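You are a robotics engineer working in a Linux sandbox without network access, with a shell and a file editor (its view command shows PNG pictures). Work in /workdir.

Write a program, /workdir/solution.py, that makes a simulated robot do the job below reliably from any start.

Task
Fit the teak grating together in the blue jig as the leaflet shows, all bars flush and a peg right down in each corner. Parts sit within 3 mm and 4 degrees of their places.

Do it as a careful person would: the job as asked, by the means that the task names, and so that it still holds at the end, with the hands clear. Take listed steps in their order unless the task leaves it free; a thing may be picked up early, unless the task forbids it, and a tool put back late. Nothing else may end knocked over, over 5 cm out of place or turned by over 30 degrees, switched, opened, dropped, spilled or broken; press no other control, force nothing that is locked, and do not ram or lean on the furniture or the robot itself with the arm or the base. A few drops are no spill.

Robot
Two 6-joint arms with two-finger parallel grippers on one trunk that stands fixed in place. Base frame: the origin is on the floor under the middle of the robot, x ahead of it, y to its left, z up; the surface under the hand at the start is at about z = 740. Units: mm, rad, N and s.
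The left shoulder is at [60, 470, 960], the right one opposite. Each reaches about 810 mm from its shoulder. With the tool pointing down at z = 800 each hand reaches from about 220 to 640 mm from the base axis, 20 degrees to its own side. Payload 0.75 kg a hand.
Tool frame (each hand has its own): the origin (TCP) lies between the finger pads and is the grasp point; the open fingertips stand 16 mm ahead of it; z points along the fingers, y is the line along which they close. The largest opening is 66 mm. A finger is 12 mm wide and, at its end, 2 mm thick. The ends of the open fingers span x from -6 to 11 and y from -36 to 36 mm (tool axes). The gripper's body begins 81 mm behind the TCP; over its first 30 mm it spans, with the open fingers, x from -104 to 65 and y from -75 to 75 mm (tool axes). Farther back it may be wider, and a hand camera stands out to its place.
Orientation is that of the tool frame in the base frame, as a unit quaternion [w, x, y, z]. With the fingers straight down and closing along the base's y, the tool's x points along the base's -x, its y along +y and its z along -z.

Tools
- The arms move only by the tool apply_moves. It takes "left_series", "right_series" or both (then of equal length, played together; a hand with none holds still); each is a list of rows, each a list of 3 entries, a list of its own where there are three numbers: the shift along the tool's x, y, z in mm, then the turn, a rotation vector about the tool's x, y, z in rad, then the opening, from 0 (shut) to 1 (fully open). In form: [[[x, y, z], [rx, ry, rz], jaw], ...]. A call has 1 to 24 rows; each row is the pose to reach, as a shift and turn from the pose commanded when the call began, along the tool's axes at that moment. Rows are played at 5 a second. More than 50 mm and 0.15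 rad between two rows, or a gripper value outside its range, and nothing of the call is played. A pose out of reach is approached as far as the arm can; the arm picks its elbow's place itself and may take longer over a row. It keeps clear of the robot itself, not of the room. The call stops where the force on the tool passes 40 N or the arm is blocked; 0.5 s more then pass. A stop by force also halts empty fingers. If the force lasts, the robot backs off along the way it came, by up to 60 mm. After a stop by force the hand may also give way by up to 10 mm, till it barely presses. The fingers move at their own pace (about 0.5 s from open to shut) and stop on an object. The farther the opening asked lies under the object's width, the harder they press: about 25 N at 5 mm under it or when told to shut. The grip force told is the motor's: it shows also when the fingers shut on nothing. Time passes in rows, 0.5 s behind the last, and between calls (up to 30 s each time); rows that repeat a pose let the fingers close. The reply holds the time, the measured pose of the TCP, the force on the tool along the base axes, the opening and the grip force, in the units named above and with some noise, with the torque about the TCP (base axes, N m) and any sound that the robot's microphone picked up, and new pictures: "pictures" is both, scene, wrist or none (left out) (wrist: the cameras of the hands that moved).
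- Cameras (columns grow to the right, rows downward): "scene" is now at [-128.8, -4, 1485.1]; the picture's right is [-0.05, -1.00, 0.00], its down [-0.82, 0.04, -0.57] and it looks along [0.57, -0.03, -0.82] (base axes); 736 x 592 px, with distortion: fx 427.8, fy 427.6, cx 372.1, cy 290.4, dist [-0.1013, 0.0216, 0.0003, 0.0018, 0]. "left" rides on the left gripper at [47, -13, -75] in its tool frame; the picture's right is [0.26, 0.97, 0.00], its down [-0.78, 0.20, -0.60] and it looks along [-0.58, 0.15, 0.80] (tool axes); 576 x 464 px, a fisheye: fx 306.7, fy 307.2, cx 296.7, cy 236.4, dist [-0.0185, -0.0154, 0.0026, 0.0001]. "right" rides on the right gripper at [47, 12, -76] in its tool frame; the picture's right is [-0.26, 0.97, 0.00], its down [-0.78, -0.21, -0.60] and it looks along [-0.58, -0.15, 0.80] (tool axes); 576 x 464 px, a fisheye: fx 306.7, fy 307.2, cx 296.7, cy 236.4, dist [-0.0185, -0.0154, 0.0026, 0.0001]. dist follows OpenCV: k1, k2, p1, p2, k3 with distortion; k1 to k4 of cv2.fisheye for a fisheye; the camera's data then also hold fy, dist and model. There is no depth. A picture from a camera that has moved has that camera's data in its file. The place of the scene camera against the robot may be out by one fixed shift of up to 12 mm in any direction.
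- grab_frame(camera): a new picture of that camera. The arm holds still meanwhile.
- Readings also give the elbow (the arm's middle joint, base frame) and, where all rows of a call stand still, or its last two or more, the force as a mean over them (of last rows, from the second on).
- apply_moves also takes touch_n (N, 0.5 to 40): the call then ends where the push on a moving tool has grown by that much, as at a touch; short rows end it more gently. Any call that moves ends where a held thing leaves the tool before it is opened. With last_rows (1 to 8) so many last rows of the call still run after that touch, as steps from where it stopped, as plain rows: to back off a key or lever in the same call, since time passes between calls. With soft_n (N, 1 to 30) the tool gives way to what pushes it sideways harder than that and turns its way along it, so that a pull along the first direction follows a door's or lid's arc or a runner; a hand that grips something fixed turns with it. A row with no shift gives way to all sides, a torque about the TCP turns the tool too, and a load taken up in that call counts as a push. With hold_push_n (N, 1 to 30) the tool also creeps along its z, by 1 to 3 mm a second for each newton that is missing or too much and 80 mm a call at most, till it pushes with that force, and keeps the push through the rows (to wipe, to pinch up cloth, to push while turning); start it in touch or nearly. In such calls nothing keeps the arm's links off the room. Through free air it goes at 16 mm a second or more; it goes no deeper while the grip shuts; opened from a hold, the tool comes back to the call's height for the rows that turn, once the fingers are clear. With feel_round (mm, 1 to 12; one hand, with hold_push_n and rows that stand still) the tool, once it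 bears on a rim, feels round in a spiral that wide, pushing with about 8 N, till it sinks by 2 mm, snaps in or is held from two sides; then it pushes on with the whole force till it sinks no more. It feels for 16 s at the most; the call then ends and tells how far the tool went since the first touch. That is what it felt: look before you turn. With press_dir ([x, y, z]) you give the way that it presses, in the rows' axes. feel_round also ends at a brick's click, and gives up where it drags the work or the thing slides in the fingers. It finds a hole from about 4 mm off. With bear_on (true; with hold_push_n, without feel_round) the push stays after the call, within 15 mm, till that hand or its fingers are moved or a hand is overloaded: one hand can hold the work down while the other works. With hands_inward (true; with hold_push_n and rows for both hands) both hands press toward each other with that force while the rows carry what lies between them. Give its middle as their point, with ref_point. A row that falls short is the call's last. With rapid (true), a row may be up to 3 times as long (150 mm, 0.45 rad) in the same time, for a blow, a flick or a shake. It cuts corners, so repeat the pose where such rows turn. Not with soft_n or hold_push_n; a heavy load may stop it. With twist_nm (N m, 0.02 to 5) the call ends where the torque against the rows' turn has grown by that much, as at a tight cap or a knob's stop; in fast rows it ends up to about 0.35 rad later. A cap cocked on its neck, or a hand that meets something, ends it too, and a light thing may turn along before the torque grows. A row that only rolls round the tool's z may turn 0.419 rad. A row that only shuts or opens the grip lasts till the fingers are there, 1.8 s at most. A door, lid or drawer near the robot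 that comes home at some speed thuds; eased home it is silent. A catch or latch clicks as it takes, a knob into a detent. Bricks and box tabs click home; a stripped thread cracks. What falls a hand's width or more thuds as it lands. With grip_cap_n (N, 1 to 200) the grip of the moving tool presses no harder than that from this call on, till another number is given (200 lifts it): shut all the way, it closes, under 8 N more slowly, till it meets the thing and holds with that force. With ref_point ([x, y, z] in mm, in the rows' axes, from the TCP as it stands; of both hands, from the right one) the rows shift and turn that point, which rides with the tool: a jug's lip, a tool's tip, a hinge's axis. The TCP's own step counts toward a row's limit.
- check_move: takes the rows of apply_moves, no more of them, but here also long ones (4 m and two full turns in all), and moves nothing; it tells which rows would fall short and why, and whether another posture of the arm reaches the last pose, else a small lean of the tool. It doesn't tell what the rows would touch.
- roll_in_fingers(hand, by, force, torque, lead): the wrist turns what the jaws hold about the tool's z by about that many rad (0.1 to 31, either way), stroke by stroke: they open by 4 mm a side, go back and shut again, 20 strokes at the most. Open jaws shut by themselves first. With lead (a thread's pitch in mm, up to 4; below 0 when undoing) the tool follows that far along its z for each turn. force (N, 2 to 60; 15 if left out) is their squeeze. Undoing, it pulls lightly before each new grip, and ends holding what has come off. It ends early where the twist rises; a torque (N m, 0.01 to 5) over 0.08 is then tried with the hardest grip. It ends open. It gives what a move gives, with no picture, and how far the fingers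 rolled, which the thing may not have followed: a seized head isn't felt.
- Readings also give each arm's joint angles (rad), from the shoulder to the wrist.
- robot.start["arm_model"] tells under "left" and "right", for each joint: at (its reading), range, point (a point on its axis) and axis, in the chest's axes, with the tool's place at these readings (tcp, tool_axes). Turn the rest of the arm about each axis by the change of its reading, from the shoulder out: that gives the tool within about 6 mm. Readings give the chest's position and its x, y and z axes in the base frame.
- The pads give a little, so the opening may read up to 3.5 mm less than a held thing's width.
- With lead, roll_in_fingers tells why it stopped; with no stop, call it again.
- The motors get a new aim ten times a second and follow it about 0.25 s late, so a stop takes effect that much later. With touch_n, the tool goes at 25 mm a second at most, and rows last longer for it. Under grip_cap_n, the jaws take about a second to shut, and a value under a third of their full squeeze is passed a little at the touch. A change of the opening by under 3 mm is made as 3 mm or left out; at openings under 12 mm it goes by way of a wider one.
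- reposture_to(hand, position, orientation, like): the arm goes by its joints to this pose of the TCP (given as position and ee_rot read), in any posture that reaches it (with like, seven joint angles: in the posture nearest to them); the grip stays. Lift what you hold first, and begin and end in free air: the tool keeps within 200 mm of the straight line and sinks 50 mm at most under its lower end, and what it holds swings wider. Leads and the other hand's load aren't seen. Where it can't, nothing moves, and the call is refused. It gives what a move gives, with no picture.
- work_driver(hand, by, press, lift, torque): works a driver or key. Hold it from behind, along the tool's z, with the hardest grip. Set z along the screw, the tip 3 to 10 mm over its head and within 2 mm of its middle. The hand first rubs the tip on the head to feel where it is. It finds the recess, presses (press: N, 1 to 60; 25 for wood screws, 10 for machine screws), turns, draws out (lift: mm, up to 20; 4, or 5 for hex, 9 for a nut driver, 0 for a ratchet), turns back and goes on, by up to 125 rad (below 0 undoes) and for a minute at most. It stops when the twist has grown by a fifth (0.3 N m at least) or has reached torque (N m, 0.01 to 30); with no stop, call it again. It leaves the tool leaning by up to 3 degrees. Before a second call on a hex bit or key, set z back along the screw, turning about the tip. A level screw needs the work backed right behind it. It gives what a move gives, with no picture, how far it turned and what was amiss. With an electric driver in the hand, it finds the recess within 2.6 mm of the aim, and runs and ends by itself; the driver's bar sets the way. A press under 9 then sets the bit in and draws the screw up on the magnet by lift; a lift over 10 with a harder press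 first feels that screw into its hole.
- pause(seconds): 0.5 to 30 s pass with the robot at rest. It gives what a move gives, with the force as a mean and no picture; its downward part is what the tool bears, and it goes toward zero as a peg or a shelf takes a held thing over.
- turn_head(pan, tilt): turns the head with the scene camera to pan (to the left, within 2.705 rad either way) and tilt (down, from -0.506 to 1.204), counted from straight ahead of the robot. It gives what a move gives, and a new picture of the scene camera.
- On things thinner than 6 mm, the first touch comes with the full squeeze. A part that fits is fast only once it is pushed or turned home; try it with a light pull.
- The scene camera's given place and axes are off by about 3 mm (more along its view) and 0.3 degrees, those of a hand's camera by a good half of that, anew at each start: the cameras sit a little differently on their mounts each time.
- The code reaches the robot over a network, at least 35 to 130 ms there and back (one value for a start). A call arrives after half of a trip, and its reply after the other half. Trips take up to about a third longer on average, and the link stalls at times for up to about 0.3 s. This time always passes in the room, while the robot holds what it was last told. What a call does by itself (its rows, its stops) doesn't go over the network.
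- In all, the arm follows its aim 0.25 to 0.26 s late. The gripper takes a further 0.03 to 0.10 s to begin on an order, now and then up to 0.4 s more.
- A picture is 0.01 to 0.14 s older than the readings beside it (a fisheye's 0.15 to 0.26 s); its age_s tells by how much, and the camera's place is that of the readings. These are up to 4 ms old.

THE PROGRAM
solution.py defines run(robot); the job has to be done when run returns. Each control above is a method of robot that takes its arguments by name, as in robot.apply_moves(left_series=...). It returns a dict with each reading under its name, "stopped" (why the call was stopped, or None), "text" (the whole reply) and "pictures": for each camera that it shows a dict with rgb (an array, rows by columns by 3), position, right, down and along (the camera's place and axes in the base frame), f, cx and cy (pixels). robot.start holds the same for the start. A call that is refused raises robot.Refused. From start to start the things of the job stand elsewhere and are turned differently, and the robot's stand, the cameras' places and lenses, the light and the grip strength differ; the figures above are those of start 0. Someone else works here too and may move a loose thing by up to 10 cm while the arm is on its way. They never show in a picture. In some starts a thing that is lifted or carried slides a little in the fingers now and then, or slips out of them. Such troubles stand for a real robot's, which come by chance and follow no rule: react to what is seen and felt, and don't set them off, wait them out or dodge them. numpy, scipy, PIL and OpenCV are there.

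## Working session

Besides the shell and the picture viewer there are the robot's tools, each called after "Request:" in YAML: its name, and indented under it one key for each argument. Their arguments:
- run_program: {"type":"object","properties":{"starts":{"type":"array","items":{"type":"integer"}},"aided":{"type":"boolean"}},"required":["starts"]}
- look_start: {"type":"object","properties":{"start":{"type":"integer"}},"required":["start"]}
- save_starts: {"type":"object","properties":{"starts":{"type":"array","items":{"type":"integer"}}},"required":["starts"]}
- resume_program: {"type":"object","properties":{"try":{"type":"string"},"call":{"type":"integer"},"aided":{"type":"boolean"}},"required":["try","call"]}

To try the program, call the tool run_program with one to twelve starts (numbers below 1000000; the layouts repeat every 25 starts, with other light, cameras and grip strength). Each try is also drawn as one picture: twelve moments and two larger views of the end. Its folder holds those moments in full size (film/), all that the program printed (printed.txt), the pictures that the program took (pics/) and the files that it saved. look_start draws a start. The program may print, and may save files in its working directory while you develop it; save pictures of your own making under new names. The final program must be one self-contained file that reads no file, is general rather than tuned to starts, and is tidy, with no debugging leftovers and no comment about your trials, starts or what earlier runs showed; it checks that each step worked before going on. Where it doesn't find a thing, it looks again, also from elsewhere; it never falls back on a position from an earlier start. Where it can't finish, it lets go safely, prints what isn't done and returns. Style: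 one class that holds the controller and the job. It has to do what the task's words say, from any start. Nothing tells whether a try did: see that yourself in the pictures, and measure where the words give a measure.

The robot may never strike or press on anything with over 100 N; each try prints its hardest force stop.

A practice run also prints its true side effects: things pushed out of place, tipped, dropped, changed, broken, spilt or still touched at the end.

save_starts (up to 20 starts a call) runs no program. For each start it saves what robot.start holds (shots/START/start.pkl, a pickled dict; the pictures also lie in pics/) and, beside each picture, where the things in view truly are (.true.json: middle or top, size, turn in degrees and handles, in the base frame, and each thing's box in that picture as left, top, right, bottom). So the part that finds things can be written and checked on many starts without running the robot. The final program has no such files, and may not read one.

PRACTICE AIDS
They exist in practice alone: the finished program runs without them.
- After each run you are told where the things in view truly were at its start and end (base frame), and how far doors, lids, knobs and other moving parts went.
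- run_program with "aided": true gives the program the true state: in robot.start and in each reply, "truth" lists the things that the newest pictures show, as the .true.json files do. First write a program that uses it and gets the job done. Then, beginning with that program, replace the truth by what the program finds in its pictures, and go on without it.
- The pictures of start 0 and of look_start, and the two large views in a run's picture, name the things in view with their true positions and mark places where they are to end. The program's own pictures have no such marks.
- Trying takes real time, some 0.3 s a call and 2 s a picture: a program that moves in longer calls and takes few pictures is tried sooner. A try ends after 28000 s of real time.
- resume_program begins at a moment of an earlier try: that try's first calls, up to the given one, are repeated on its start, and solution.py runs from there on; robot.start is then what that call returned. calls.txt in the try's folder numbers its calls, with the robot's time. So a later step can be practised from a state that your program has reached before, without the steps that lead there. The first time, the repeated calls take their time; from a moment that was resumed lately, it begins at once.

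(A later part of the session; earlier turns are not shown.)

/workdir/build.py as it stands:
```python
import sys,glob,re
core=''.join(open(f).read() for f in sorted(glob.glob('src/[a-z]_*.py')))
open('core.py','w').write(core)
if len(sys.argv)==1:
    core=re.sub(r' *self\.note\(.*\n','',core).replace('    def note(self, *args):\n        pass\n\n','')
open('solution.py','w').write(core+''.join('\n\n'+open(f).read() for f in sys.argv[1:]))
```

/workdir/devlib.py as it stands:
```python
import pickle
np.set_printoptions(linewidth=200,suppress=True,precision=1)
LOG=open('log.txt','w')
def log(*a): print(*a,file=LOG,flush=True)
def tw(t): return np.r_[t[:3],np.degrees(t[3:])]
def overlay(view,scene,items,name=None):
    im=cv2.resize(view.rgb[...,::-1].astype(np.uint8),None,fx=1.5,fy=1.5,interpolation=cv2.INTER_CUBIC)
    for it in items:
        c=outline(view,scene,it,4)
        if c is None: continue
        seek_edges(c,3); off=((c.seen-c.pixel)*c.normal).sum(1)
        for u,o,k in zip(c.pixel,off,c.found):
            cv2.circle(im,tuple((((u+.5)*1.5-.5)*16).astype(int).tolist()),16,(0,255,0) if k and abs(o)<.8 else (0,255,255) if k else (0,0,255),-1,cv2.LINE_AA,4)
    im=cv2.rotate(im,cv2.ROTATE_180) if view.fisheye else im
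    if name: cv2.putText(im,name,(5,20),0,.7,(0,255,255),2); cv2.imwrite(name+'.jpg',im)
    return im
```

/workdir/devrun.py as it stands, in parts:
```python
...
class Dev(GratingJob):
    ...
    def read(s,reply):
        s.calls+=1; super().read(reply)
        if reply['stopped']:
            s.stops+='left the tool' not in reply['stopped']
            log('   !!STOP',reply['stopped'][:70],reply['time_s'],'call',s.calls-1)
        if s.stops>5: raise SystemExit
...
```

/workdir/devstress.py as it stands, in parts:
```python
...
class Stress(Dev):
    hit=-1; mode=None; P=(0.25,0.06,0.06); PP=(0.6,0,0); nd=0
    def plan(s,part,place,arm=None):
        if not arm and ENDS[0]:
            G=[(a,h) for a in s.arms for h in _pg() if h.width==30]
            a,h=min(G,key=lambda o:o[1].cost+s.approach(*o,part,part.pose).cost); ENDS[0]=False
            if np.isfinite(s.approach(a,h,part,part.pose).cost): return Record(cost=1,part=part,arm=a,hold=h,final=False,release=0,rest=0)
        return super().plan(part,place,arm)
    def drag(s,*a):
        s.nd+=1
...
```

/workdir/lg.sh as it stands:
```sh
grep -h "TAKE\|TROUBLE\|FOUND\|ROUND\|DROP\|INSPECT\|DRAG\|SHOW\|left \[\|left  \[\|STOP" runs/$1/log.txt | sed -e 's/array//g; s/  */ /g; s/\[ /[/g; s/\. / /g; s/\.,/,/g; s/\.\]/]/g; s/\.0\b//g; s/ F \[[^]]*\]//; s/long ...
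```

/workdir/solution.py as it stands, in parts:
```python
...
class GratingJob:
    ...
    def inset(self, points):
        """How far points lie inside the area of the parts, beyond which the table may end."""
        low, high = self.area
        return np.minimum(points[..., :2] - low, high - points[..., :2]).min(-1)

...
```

Request:
run_program:
  starts: [7308,7301,20]

```text
start 7308: the program ran to its end; ended at 1467 s after 567 calls; force stops 0; side effects: none; picture: runs/041_start7308/film.png
truly, at the start (base frame, mm): long frame rail middle [505.0, 439.0, 750.0], turned 0.0 degrees; long bearer middle [574.0, 297.0, 750.0], turned -6.0 degrees; long bearer middle [497.0, 518.0, 750.0], turned -177.0 degrees; long frame rail middle [560.0, 384.0, 750.0], turned -1.0 degrees; short frame rail middle [466.0, -255.0, 750.0], turned -89.0 degrees; cross slat middle [397.0, -168.0, 750.0], turned 88.0 degrees; cross slat middle [508.0, -230.0, 750.0], turned -90.0 degrees; cross slat middle [570.0, -289.0, 750.0], turned -88.0 degrees; cross slat middle [735.0, -257.0, 750.0], turned 89.0 degrees; short frame rail middle [642.0, -207.0, 750.0], turned -107.0 degrees; oak peg middle [425.0, 185.0, 755.0], turned -155.0 degrees; oak peg middle [349.0, 181.0, 755.0], turned -148.0 degrees; oak peg middle [338.0, 96.0, 755.0], turned 95.0 degrees; oak peg middle [364.0, -27.0, 755.0], turned 131.0 degrees
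truly, at the end (base frame, mm): long frame rail middle [646.0, 90.0, 762.0], turned 90.0 degrees; long bearer middle [590.0, 90.0, 762.0], turned -90.0 degrees; long bearer middle [540.0, 90.0, 762.0], turned 90.0 degrees; long frame rail middle [484.0, 90.0, 762.0], turned -90.0 degrees; short frame rail middle [565.0, -41.0, 762.0], turned -180.0 degrees; cross slat middle [565.0, 115.0, 762.0], turned 180.0 degrees; cross slat middle [565.0, 165.0, 762.0], turned 0.0 degrees; cross slat middle [565.0, 65.0, 762.0], turned 0.0 degrees; cross slat middle [565.0, 15.0, 762.0], turned 180.0 degrees; short frame rail middle [565.0, 221.0, 762.0], turned 0.0 degrees; oak peg middle [484.0, 221.0, 767.0], turned -155.0 degrees; oak peg middle [484.0, -42.0, 767.0], turned 150.0 degrees; oak peg middle [645.0, -41.0, 767.0], turned 119.0 degrees; oak peg middle [646.0, 221.0, 767.0], turned 175.0 degrees
Part 1: it slipped out of the fingers
Part 3: it is not where it was
Part 6: it slipped out of the fingers
Part 10: no grip could take it, so it was slid aside
The grating is together.
legs 21 seats 22 troubles 3 fitted 14

start 7301: the program ran to its end; ended at 1091 s after 415 calls; force stops 0; side effects: none; picture: runs/041_start7301/film.png
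truly, at the start (base frame, mm): long frame rail middle [448.0, 233.0, 750.0], turned 1.0 degrees; long bearer middle [495.0, 97.0, 750.0], turned 4.0 degrees; long bearer middle [525.0, 356.0, 750.0], turned 32.0 degrees; long frame rail middle [445.0, 177.0, 750.0], turned -2.0 degrees; short frame rail middle [379.0, -463.0, 750.0], turned -96.0 degrees; cross slat middle [277.0, -472.0, 750.0], turned -80.0 degrees; cross slat middle [464.0, -442.0, 750.0], turned 75.0 degrees; cross slat middle [626.0, -448.0, 750.0], turned -88.0 degrees; cross slat middle [577.0, -469.0, 750.0], turned 85.0 degrees; short frame rail middle [685.0, -346.0, 750.0], turned 97.0 degrees; oak peg middle [283.0, 28.0, 755.0], turned 175.0 degrees; oak peg middle [334.0, -57.0, 745.0], turned -90.0 degrees; oak peg middle [258.0, -52.0, 755.0], turned 150.0 degrees; oak peg middle [324.0, -239.0, 755.0], turned -44.0 degrees
truly, at the end (base frame, mm): long frame rail middle [546.0, -110.0, 762.0], turned -90.0 degrees; long bearer middle [490.0, -110.0, 762.0], turned -90.0 degrees; long bearer middle [440.0, -110.0, 762.0], turned -90.0 degrees; long frame rail middle [384.0, -110.0, 762.0], turned -90.0 degrees; short frame rail middle [465.0, 21.0, 762.0], turned 180.0 degrees; cross slat middle [465.0, -185.0, 762.0], turned -180.0 degrees; cross slat middle [465.0, -35.0, 762.0], turned 0.0 degrees; cross slat middle [465.0, -135.0, 762.0], turned 0.0 degrees; cross slat middle [465.0, -85.0, 762.0], turned 0.0 degrees; short frame rail middle [464.0, -241.0, 762.0], turned 0.0 degrees; oak peg middle [546.0, -241.0, 767.0], turned 143.0 degrees; oak peg middle [383.0, -241.0, 767.0], turned -144.0 degrees; oak peg middle [385.0, 22.0, 767.0], turned -89.0 degrees
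The grating is together.
legs 16 seats 16 troubles 0 fitted 14

start 20: the program ran to its end; ended at 1140 s after 436 calls; force stops 0; side effects: none; picture: runs/041_start20/film.png
truly, at the start (base frame, mm): long frame rail middle [546.0, 461.0, 750.0], turned 176.0 degrees; long bearer middle [611.0, 188.0, 750.0], turned -1.0 degrees; long bearer middle [557.0, 399.0, 750.0], turned 3.0 degrees; long frame rail middle [569.0, 314.0, 750.0], turned 15.0 degrees; short frame rail middle [439.0, -398.0, 750.0], turned -95.0 degrees; cross slat middle [375.0, -232.0, 750.0], turned -94.0 degrees; cross slat middle [500.0, -340.0, 750.0], turned -96.0 degrees; cross slat middle [714.0, -341.0, 750.0], turned -80.0 degrees; cross slat middle [655.0, -346.0, 750.0], turned 93.0 degrees; short frame rail middle [577.0, -308.0, 750.0], turned -104.0 degrees; oak peg middle [421.0, 32.0, 755.0], turned -2.0 degrees; oak peg middle [352.0, 3.0, 755.0], turned 24.0 degrees; oak peg middle [424.0, -76.0, 755.0], turned 142.0 degrees; oak peg middle [423.0, -182.0, 755.0], turned 65.0 degrees
truly, at the end (base frame, mm): long frame rail middle [646.0, -10.0, 762.0], turned 90.0 degrees; long bearer middle [590.0, -10.0, 762.0], turned -90.0 degrees; long bearer middle [540.0, -10.0, 762.0], turned -90.0 degrees; long frame rail middle [484.0, -10.0, 762.0], turned -90.0 degrees; short frame rail middle [564.0, -141.0, 762.0], turned -180.0 degrees; cross slat middle [565.0, 65.0, 762.0], turned 0.0 degrees; cross slat middle [565.0, 15.0, 762.0], turned 180.0 degrees; cross slat middle [565.0, -85.0, 762.0], turned -180.0 degrees; cross slat middle [565.0, -35.0, 762.0], turned 0.0 degrees; short frame rail middle [565.0, 121.0, 762.0], turned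 0.0 degrees; oak peg middle [645.0, -141.0, 767.0], turned -12.0 degrees; oak peg middle [484.0, 120.0, 767.0], turned 37.0 degrees; oak peg middle [646.0, 120.0, 767.0], turned 174.0 degrees
The grating is together.
legs 16 seats 20 troubles 0 fitted 14
```

```bash
cd /workdir && sh lg.sh 041_start7308 150 | head -50; echo; sed -n 1,22p runs/041_start20/log.txt | cut -c1-170; echo; sed -n 1,12p runs/041_start7301/log.txt | cut -c1-170
```

```text
TAKE 0 LR [510.2 445.5 750 ] roll 0 left final cost 9.2 at [-100 1.3 4.2] pitch 0.45 w 31.2 lean 0 call 19 t69
 !!STOP stopped in row 7 (left hand): the held thing left the tool; the comman 98.4 call 29
TROUBLE it slipped out of the fingers at [508.1 440 788.5] call 30
ROUND 1 [509.7 445.2] []
FOUND [(([511, 437, 750]), ([-0, 0, 1]), '1377/1422')]
TAKE 0 LR [511.1 437.3 750 ] roll 0 left final cost 9.2 at [-100 1.3 4.2] pitch 0.45 w 31.2 lean -0 call 40 t131
 left [-0.4 0 0.6 -0.2 0.1 0.1] 557/567 dist 0.8
TAKE 1 LR [568.1 384.1 750 ] roll 0 left final cost 0.4 at [-49.5 0 0.6] pitch 0.05 w 30 lean 0 call 63 t190
 left [-0.3 -0.1 -0.5 -0.2 -0.1 0.1] 539/582 dist 0.7
INSPECT 282/290 388/416
TAKE 2 LB [581.1 295.8 750 ] roll 0 left final cost 3.6 at [-97.5 0 0.9] pitch 0.25 w 18 lean 0 call 88 t261
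TROUBLE it is not where it was at [580.7 295.8 750 ] call 90
ROUND 2 [579.5 386 ] []
FOUND [(([580, 379, 750]), ([-0, -0, 1]), '1288/1349')]
INSPECT 286/292 398/428
TAKE 2 LB [579.7 379.4 750 ] roll 0 left final cost 4.8 at [-97.5 0 0.9] pitch 0.25 w 18 lean 0 call 103 t322
 left [0.5 0 -0.2 0.3 -0.1 -1.1] 552/586 dist 1.3
TAKE 3 LB [505.1 520.6 750 ] roll 0 left final cost 0.5 at [-49.5 0 0.6] pitch 0.05 w 18 lean 0 call 124 t370
 left [0.4 -0.3 -0.5 0.7 0 -1.3] 560/591 dist 1.7
INSPECT 285/294 394/423 301/317 309/318
TAKE 4 SR [648.5 -211.7 750 ] roll 0 right STAGE cost 7.2 at [-45.5 0 1.2] pitch 0.45 w 30 lean -0 call 156 t447
 left [-1.1 1.4 1.9 -0.5 0.7 0.3] 407/440 dist 3.2
TAKE 4 SR [488.3 48.6 783.1] roll 0 left final cost 1.6 at [-49.5 0 0.6] pitch 0.05 w 30 lean 0.02 call 179 t503
 left [-0 -0.4 -0.6 0 -0.4 -0.9] 257/278 dist 1.2
TAKE 5 SR [466.7 -250.9 750 ] roll 0 right final cost 3.7 at [-45.5 0 1.2] pitch 0.45 w 30 lean -0 call 201 t555
 !!STOP stopped in row 6 (right hand): the held thing left the tool; the comma 571.4 call 209
TROUBLE it slipped out of the fingers at [469.5 -256.5 787 ] call 210
ROUND 3 [467.6 -265.5] []
FOUND [(([470, -261, 750]), ([-0, -0, 1]), '822/887')]
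INSPECT 256/264 360/390 256/278 274/281 88/96
TAKE 5 SR [468.9 -262.4 750 ] roll 0 right final cost 3.7 at [-45.5 0 1.2] pitch 0.45 w 30 lean -0 call 224 t628
 left [-0 -0 0.1 0 0.1 0.2] 292/303 dist 0.4
INSPECT 227/236 321/339 232/246 240/241 96/105 101/124
TAKE 6 CS [512.5 -233.3 750 ] roll 0 right STAGE cost 7.3 at [-45.5 0 1.2] pitch 0.45 w 18 lean 0 call 251 t699
 left [-0.2 -1 -0.5 -0.7 -0.3 -0.4] 250/293 dist 1.2
TAKE 6 CS [489.8 47.8 781.5] roll 0 left final cost 1.6 at [-49.5 0 0.6] pitch 0.05 w 18 lean 0.01 call 274 t758
 left [-0.2 -0.4 -0.8 -0.4 0 -1 ] 218/218 dist 1.2
TAKE 7 CS [400.7 -169.8 750 ] roll 0 left final cost 5.7 at [-42.5 0 1.6] pitch 0.75 w 18 lean 0 call 296 t807
 left [-0.5 -0.1 -1.5 -0.2 -0.5 -1.1] 197/197 dist 1.6
TAKE 8 CS [577.1 -288.9 750 ] roll 0 right STAGE cost 6.8 at [-45.5 0 1.2] pitch 0.45 w 18 lean -0 call 321 t873
 left [0.5 0.2 -0.5 0.8 -0.2 -0.4] 235/250 dist 1
TAKE 8 CS [490 49 781.6] roll 0 left final cost 1.1 at [-47.5 0 0.9] pitch 0.25 w 18 lean 0.01 call 345 t929
 left [0.7 -0.3 -0.8 0.7 -0.4 -1.2] 200/202 dist 1.6
DRAG CS [743.3 -257 750 ] right [-60 0.8 0 ] pitch 0.8 cost 14.5 call 370
ROUND 4 [683.3 -263.1] []
FOUND [(([682, -260, 750]), ([-0, -0, 1]), '790/844')]
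INSPECT 141/143 217/227 147/152 158/159 97/103 116/144 99/104 114/114 113/114
TAKE 9 CS [682.4 -259.9 750 ] roll 0 right STAGE cost 18 at [-45.5 0 1.2] pitch 0.45 w 18 lean -0.33 call 390 t1056
 left [-0 -0.6 0.2 0.4 -1.1 -0.1] 201/220 dist 1.3
TAKE 9 CS [490.4 48.1 782.1] roll 0 left final cost 5.3 at [-45.5 0 1.2] pitch 0.45 w 18 lean 0.01 call 412 t1111

TAKE 0 long frame rail [553.1 456.1 750. ] roll 0 left final cost 11.2 at [-100.     2.2    5.6] pitch 0.8 w 31.2 lean 0.0 call 17 t69
      l001 t84 cam [-1.3  0.3 -0.8  0.4  0.3  0.1] jig 517/529 part 339/341 
      l002 t86 cam [-0.1  0.1  0.1  0.1  0.1  0. ] jig 517/529 part 428/437 
      aim 1.5 [0.4 0.4] h 5.0
      l003 t93 cam [0. 0. 0. 0. 0. 0.] jig 517/529 part 297/378 [-0.5 -0.3  0.8 -0.2 -1.2 -0.3]
  took opening 30.7 [-1.8 -0.3  0.8 -0.2 -1.4 -0.3]
      l004 t100 cam [-0.5 -0.6 -0.4 -0.1  0.2 -0.1] jig 46/47 part 287/353 [ 1.5 -0.2  1.7 -0.6  4.8  1.3]
      l005 t103 cam [-0.7 -2.   0.1 -0.1  0.1 -0.3] jig 18/22 part 303/377 [ 2.1  0.3  1.9 -0.5  4.2  0.1]
      aim 2.0 [0.6 0.6] h 3.8
      l006 t105 cam [ 0.7  0.1 -0.9  0.1  0.2 -0. ] jig 15/15 part 279/310 [ 0.1  0.1  0.   0.  -0.3  0. ]
      aim 1.0 [0.7 0.7] h 2.0
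    aimed [-0.   0.2 10.  -0.2  0.   9.9] F [-14.   1.   5.]
    lower [-0.8 -0.6  6.4 -0.4 -0.3  6. ] F [-7.  2.  4.]
    push  [ 0.1  0.   5.6 -0.6 -0.6  5.8] F [ 8. -0.  5.]
    glide [ 1.2 -0.4 -0.3  1.9  0.2  2.1] F [-16.   2.   7.]
      l007 t111 cam [ 0.5  0.4 -0.5  0.2  0.   0.2] jig 43/43 part 335/401 [-0.1 -0.1 -0.1 -0.   0.3 -0. ]
    down  [ 1.2  0.1 -0.6  2.5  1.2  1. ] F [-16.   2.   7.]
      l008 t120 cam [ 1.3 -0.1  0.7  0.   0.  -0.1] jig 499/534 part 149/152 
      l009 t128 cam [ 0.6 -0.6  0.7  0.1  0.   0.1] jig 636/663 part 198/203 
    left  [ 0.6 -0.9  0.2  0.8 -0.7  0.1] F [-0. -0. -3.] 362/370 dist 1.1
TAKE 1 long frame rail [578.8 310.9 750. ] roll 0 left final cost 1.0 at [-47.5   0.    0.9] pitch 0.25 w 30.0 lean 0.0 call 39 t128
      l010 t136 cam [-0.1 -0.  -0.5 -0.2  0.2 -0. ] jig 85/86 part 326/335 

TAKE 0 long frame rail [458.7 242.7 750. ] roll 0 left STAGE cost 6.1 at [-99.5   0.    0.6] pitch 0.05 w 30.0 lean 0.0 call 17 t67
      l001 t79 cam [ 0.6  0.3 -1.4  0.   0.3  0.1] jig 71/75 part 395/414 
      l002 t81 cam [ 0.1 -0.1  0.2 -0.1  0.1 -0. ] jig 21/22 part 435/441 
      aim 1.5 [1.1 1.1] h 8.0
      l003 t88 cam [-0.2  0.6  0.2  0.  -0.2 -0. ] jig 73/74 part 427/435 [-0.1  0.   0.3  0.3 -0.2  0.3]
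  took opening 29.2 [-0.4  0.   0.3  0.3 -0.2  0.3]
      l004 t95 cam [ 0.4  0.3  0.1 -0.   0.2  0.1] jig 496/513 part 399/428 [ 0.1  0.   0.1 -0.  -0.  -0. ]
      l005 t98 cam [ 0.4 -0.5  0.4 -0.   0.1 -0. ] jig 550/583 part 404/433 [ 0.  -0.  -0.1  0.   0.1  0. ]
      aim 2.0 [1. 1.] h 1.4
      l006 t100 cam [ 0.3 -0.2 -0.2  0.  -0.1  0. ] jig 553/574 part 364/385 [-0.  -0.  -0.1  0.   0.  -0. ]
      aim 1.0 [1.8 0.7 0.7] h 1.5
    aimed [-0.2 -0.3  1.1  0.4  0.6  1.8] F [ 2.  0. -1.]
```

```bash
cd /workdir
sed -i 's/P=(0.25,0.06,0.06); PP=(0.6,0,0)/P=(0.4,0.03,0.03); PP=(0.15,0,0)/' devstress.py && python build.py devlib.py devrun.py devstress.py && python -c "import ast;ast.parse(open('solution.py').read())"
```

```text
(no output)
```

Request:
run_program:
  starts: [208,212,214,222]
  aided: true

```text
start 208: the program ran to its end; ended at 2249 s after 769 calls; force stops 0; side effects: none; picture: runs/042_start208/film.png
truly, at the start (base frame, mm): long frame rail middle [505.0, 439.0, 750.0], turned 0.0 degrees; long bearer middle [574.0, 297.0, 750.0], turned -6.0 degrees; long bearer middle [497.0, 518.0, 750.0], turned -177.0 degrees; long frame rail middle [560.0, 384.0, 750.0], turned -1.0 degrees; short frame rail middle [466.0, -255.0, 750.0], turned -89.0 degrees; cross slat middle [397.0, -168.0, 750.0], turned 88.0 degrees; cross slat middle [508.0, -230.0, 750.0], turned -90.0 degrees; cross slat middle [570.0, -289.0, 750.0], turned -88.0 degrees; cross slat middle [735.0, -257.0, 750.0], turned 89.0 degrees; short frame rail middle [642.0, -207.0, 750.0], turned -107.0 degrees; oak peg middle [425.0, 185.0, 755.0], turned -155.0 degrees; oak peg middle [349.0, 181.0, 755.0], turned -148.0 degrees; oak peg middle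 [338.0, 96.0, 755.0], turned 95.0 degrees; oak peg middle [364.0, -27.0, 755.0], turned 131.0 degrees
truly, at the end (base frame, mm): long frame rail middle [646.0, 90.0, 762.0], turned -90.0 degrees; long bearer middle [590.0, 90.0, 762.0], turned -90.0 degrees; long bearer middle [540.0, 90.0, 762.0], turned 90.0 degrees; long frame rail middle [484.0, 90.0, 762.0], turned -90.0 degrees; short frame rail middle [564.0, -41.0, 762.0], turned 180.0 degrees; cross slat middle [565.0, 115.0, 762.0], turned 180.0 degrees; cross slat middle [565.0, 165.0, 762.0], turned 0.0 degrees; cross slat middle [565.0, 65.0, 762.0], turned 0.0 degrees; cross slat middle [564.0, 15.0, 762.0], turned 180.0 degrees; short frame rail middle [564.0, 221.0, 762.0], turned 0.0 degrees; oak peg middle [483.0, 222.0, 767.0], turned -141.0 degrees; oak peg middle [645.0, -41.0, 767.0], turned 95.0 degrees; oak peg middle [646.0, 221.0, 767.0], turned 174.0 degrees
Part 1: it is not where it was
Part 2: dropped
Part 3: dropped
Part 4: dropped
Part 7: dropped
Part 7: it slipped out of the fingers
Part 9: dropped
Part 10: no grip could take it, so it was slid aside
Part 10: dropped
Part 14: dropped
The grating is together.
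legs 31 seats 25 troubles 9 fitted 14

start 212: the program ran to its end; ended at 2790 s after 893 calls; force stops 0; side effects: none; picture: runs/042_start212/film.png
truly, at the start (base frame, mm): long frame rail middle [547.0, 340.0, 750.0], turned -1.0 degrees; long bearer middle [500.0, 214.0, 750.0], turned 4.0 degrees; long bearer middle [619.0, 467.0, 750.0], turned -166.0 degrees; long frame rail middle [517.0, 283.0, 750.0], turned -3.0 degrees; short frame rail middle [436.0, -291.0, 750.0], turned -83.0 degrees; cross slat middle [369.0, -425.0, 750.0], turned 82.0 degrees; cross slat middle [490.0, -359.0, 750.0], turned 89.0 degrees; cross slat middle [545.0, -299.0, 750.0], turned -95.0 degrees; cross slat middle [709.0, -401.0, 750.0], turned -75.0 degrees; short frame rail middle [627.0, -363.0, 750.0], turned -101.0 degrees; oak peg middle [395.0, 150.0, 755.0], turned -114.0 degrees; oak peg middle [340.0, 82.0, 755.0], turned 73.0 degrees; oak peg middle [418.0, -9.0, 755.0], turned -79.0 degrees; oak peg middle [441.0, -58.0, 755.0], turned 145.0 degrees
truly, at the end (base frame, mm): long frame rail middle [484.0, -10.0, 762.0], turned -90.0 degrees; long bearer middle [590.0, -10.0, 762.0], turned 90.0 degrees; long bearer middle [540.0, -10.0, 762.0], turned 90.0 degrees; long frame rail middle [646.0, -10.0, 762.0], turned 90.0 degrees; short frame rail middle [564.0, -141.0, 762.0], turned -180.0 degrees; cross slat middle [565.0, -35.0, 762.0], turned -180.0 degrees; cross slat middle [565.0, 15.0, 762.0], turned 0.0 degrees; cross slat middle [565.0, 65.0, 762.0], turned 0.0 degrees; cross slat middle [565.0, -85.0, 762.0], turned 0.0 degrees; short frame rail middle [565.0, 121.0, 762.0], turned 0.0 degrees; oak peg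 middle [484.0, 120.0, 767.0], turned -115.0 degrees; oak peg middle [645.0, -141.0, 767.0], turned 59.0 degrees; oak peg middle [646.0, 121.0, 767.0], turned -13.0 degrees
Part 1: dropped
Part 2: dropped
Part 3: dropped
Part 4: dropped
Part 5: dropped
Part 5: it does not lie as it was put
Part 5: it does not lie as it was put
Part 7: dropped
Part 7: it does not lie as it was put
Part 8: dropped
Part 9: dropped
Part 9: it does not lie as it was put
Part 10: dropped
Part 14: dropped
The grating is together.
legs 34 seats 27 troubles 14 fitted 14

start 214: the program ran to its end; ended at 2027 s after 721 calls; force stops 0; side effects: none; picture: runs/042_start214/film.png
truly, at the start (base frame, mm): long frame rail middle [574.0, 435.0, 750.0], turned 179.0 degrees; long bearer middle [591.0, 301.0, 750.0], turned -3.0 degrees; long bearer middle [636.0, 568.0, 750.0], turned -166.0 degrees; long frame rail middle [549.0, 377.0, 750.0], turned 0.0 degrees; short frame rail middle [427.0, -233.0, 750.0], turned -90.0 degrees; cross slat middle [377.0, -237.0, 750.0], turned -94.0 degrees; cross slat middle [484.0, -96.0, 750.0], turned -3.0 degrees; cross slat middle [491.0, -269.0, 750.0], turned -94.0 degrees; cross slat middle [677.0, -321.0, 750.0], turned -132.0 degrees; short frame rail middle [548.0, -255.0, 750.0], turned -88.0 degrees; oak peg middle [381.0, 216.0, 755.0], turned 19.0 degrees; oak peg middle [379.0, 111.0, 755.0], turned -91.0 degrees; oak peg middle [437.0, -53.0, 755.0], turned -25.0 degrees; oak peg middle [358.0, -61.0, 755.0], turned -84.0 degrees
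truly, at the end (base frame, mm): long frame rail middle [484.0, 90.0, 762.0], turned 90.0 degrees; long bearer middle [540.0, 90.0, 762.0], turned -90.0 degrees; long bearer middle [590.0, 90.0, 762.0], turned 90.0 degrees; long frame rail middle [646.0, 90.0, 762.0], turned 90.0 degrees; short frame rail middle [564.0, -41.0, 762.0], turned -180.0 degrees; cross slat middle [565.0, 15.0, 762.0], turned 180.0 degrees; cross slat middle [565.0, 115.0, 762.0], turned 180.0 degrees; cross slat middle [565.0, 65.0, 762.0], turned 0.0 degrees; cross slat middle [565.0, 165.0, 762.0], turned 0.0 degrees; short frame rail middle [564.0, 221.0, 762.0], turned 0.0 degrees; oak peg middle [484.0, 221.0, 767.0], turned 55.0 degrees; oak peg middle [645.0, -41.0, 767.0], turned -76.0 degrees; oak peg middle [646.0, 221.0, 767.0], turned -53.0 degrees
Part 2: dropped
Part 3: dropped
Part 7: dropped
Part 8: dropped
Part 10: dropped
Part 14: dropped
The grating is together.
legs 28 seats 26 troubles 6 fitted 14

start 222: the program ran to its end; ended at 2324 s after 807 calls; force stops 0; side effects: none; picture: runs/042_start222/film.png
truly, at the start (base frame, mm): long frame rail middle [504.0, 287.0, 750.0], turned -2.0 degrees; long bearer middle [508.0, 150.0, 750.0], turned 1.0 degrees; long bearer middle [521.0, 383.0, 750.0], turned -18.0 degrees; long frame rail middle [480.0, 224.0, 750.0], turned 0.0 degrees; short frame rail middle [390.0, -365.0, 750.0], turned -95.0 degrees; cross slat middle [331.0, -468.0, 750.0], turned 88.0 degrees; cross slat middle [505.0, -367.0, 750.0], turned -89.0 degrees; cross slat middle [577.0, -363.0, 750.0], turned -89.0 degrees; cross slat middle [622.0, -343.0, 750.0], turned 92.0 degrees; short frame rail middle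 [695.0, -329.0, 750.0], turned 100.0 degrees; oak peg middle [344.0, 114.0, 755.0], turned 55.0 degrees; oak peg middle [385.0, -64.0, 755.0], turned -144.0 degrees; oak peg middle [324.0, -108.0, 755.0], turned -141.0 degrees; oak peg middle [360.0, -184.0, 755.0], turned -95.0 degrees
truly, at the end (base frame, mm): long frame rail middle [596.0, -60.0, 762.0], turned -90.0 degrees; long bearer middle [540.0, -60.0, 762.0], turned -90.0 degrees; long bearer middle [490.0, -60.0, 762.0], turned -90.0 degrees; long frame rail middle [434.0, -60.0, 762.0], turned -90.0 degrees; short frame rail middle [516.0, 71.0, 762.0], turned 0.0 degrees; cross slat middle [515.0, -135.0, 762.0], turned -180.0 degrees; cross slat middle [515.0, -85.0, 762.0], turned -180.0 degrees; cross slat middle [515.0, -35.0, 762.0], turned 0.0 degrees; cross slat middle [515.0, 15.0, 762.0], turned 0.0 degrees; short frame rail middle [514.0, -191.0, 762.0], turned 0.0 degrees; oak peg middle [435.0, 70.0, 767.0], turned 32.0 degrees; oak peg middle [596.0, 71.0, 767.0], turned -113.0 degrees; oak peg middle [596.0, -191.0, 767.0], turned -146.0 degrees
Part 1: dropped
Part 1: the fingers did not shut on it
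Part 2: dropped
Part 4: dropped
Part 5: dropped
Part 6: dropped
Part 8: it slipped out of the fingers
Part 8: dropped
Part 8: it slipped out of the fingers
Part 9: dropped
Part 10: dropped
Part 11: dropped
The grating is together.
legs 33 seats 21 troubles 12 fitted 14
```

```bash
cd /workdir && python build.py && rm -rf src_042.bak && cp -r src src_042.bak && cp solution.py final_043.py && grep -nE "note\(|open\(|pickle|truth|Dev|Stress" solution.py; awk 'length>120' solution.py | wc -l; diff final_039.py solution.py; md5sum solution.py
```

```text
0
1368a1369,1373
>     def inset(self, points):
>         """How far points lie inside the area of the parts, beyond which the table may end."""
>         low, high = self.area
>         return np.minimum(points[..., :2] - low, high - points[..., :2]).min(-1)
> 
1371c1376
<         boxes, (low, high), planes = self.obstacles(part), self.area, []
---
>         boxes, planes = self.obstacles(part), []
1378c1383
<             room *= ((points[..., :2] > low) & (points[..., :2] < high)).all((1, 2))
---
>             room = np.minimum(room, self.inset(points).min(1))
1401,1402c1406,1409
<             plane = plane @ turn(2, yaw)
<             places.append((tipping(kind, plane, roll), lying(kind, plane, roll)))
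---
>             release, rest = (pose(kind, plane @ turn(2, yaw), roll) for pose in (tipping, lying))
>             landings = [carry(sweep(release, rest, share) @ rest, ends(kind)) for share in (-1, 2)]
>             if self.inset(np.array(landings)).min() > 0:  # even if it falls back or is drawn too far
>                 places.append((release, rest))
1459a1467,1468
>             if self.inset(top + way * length) < min(self.inset(top), 20):
>                 continue
52f579441a4d68bcfb8d60214f86d7b3  solution.py
```

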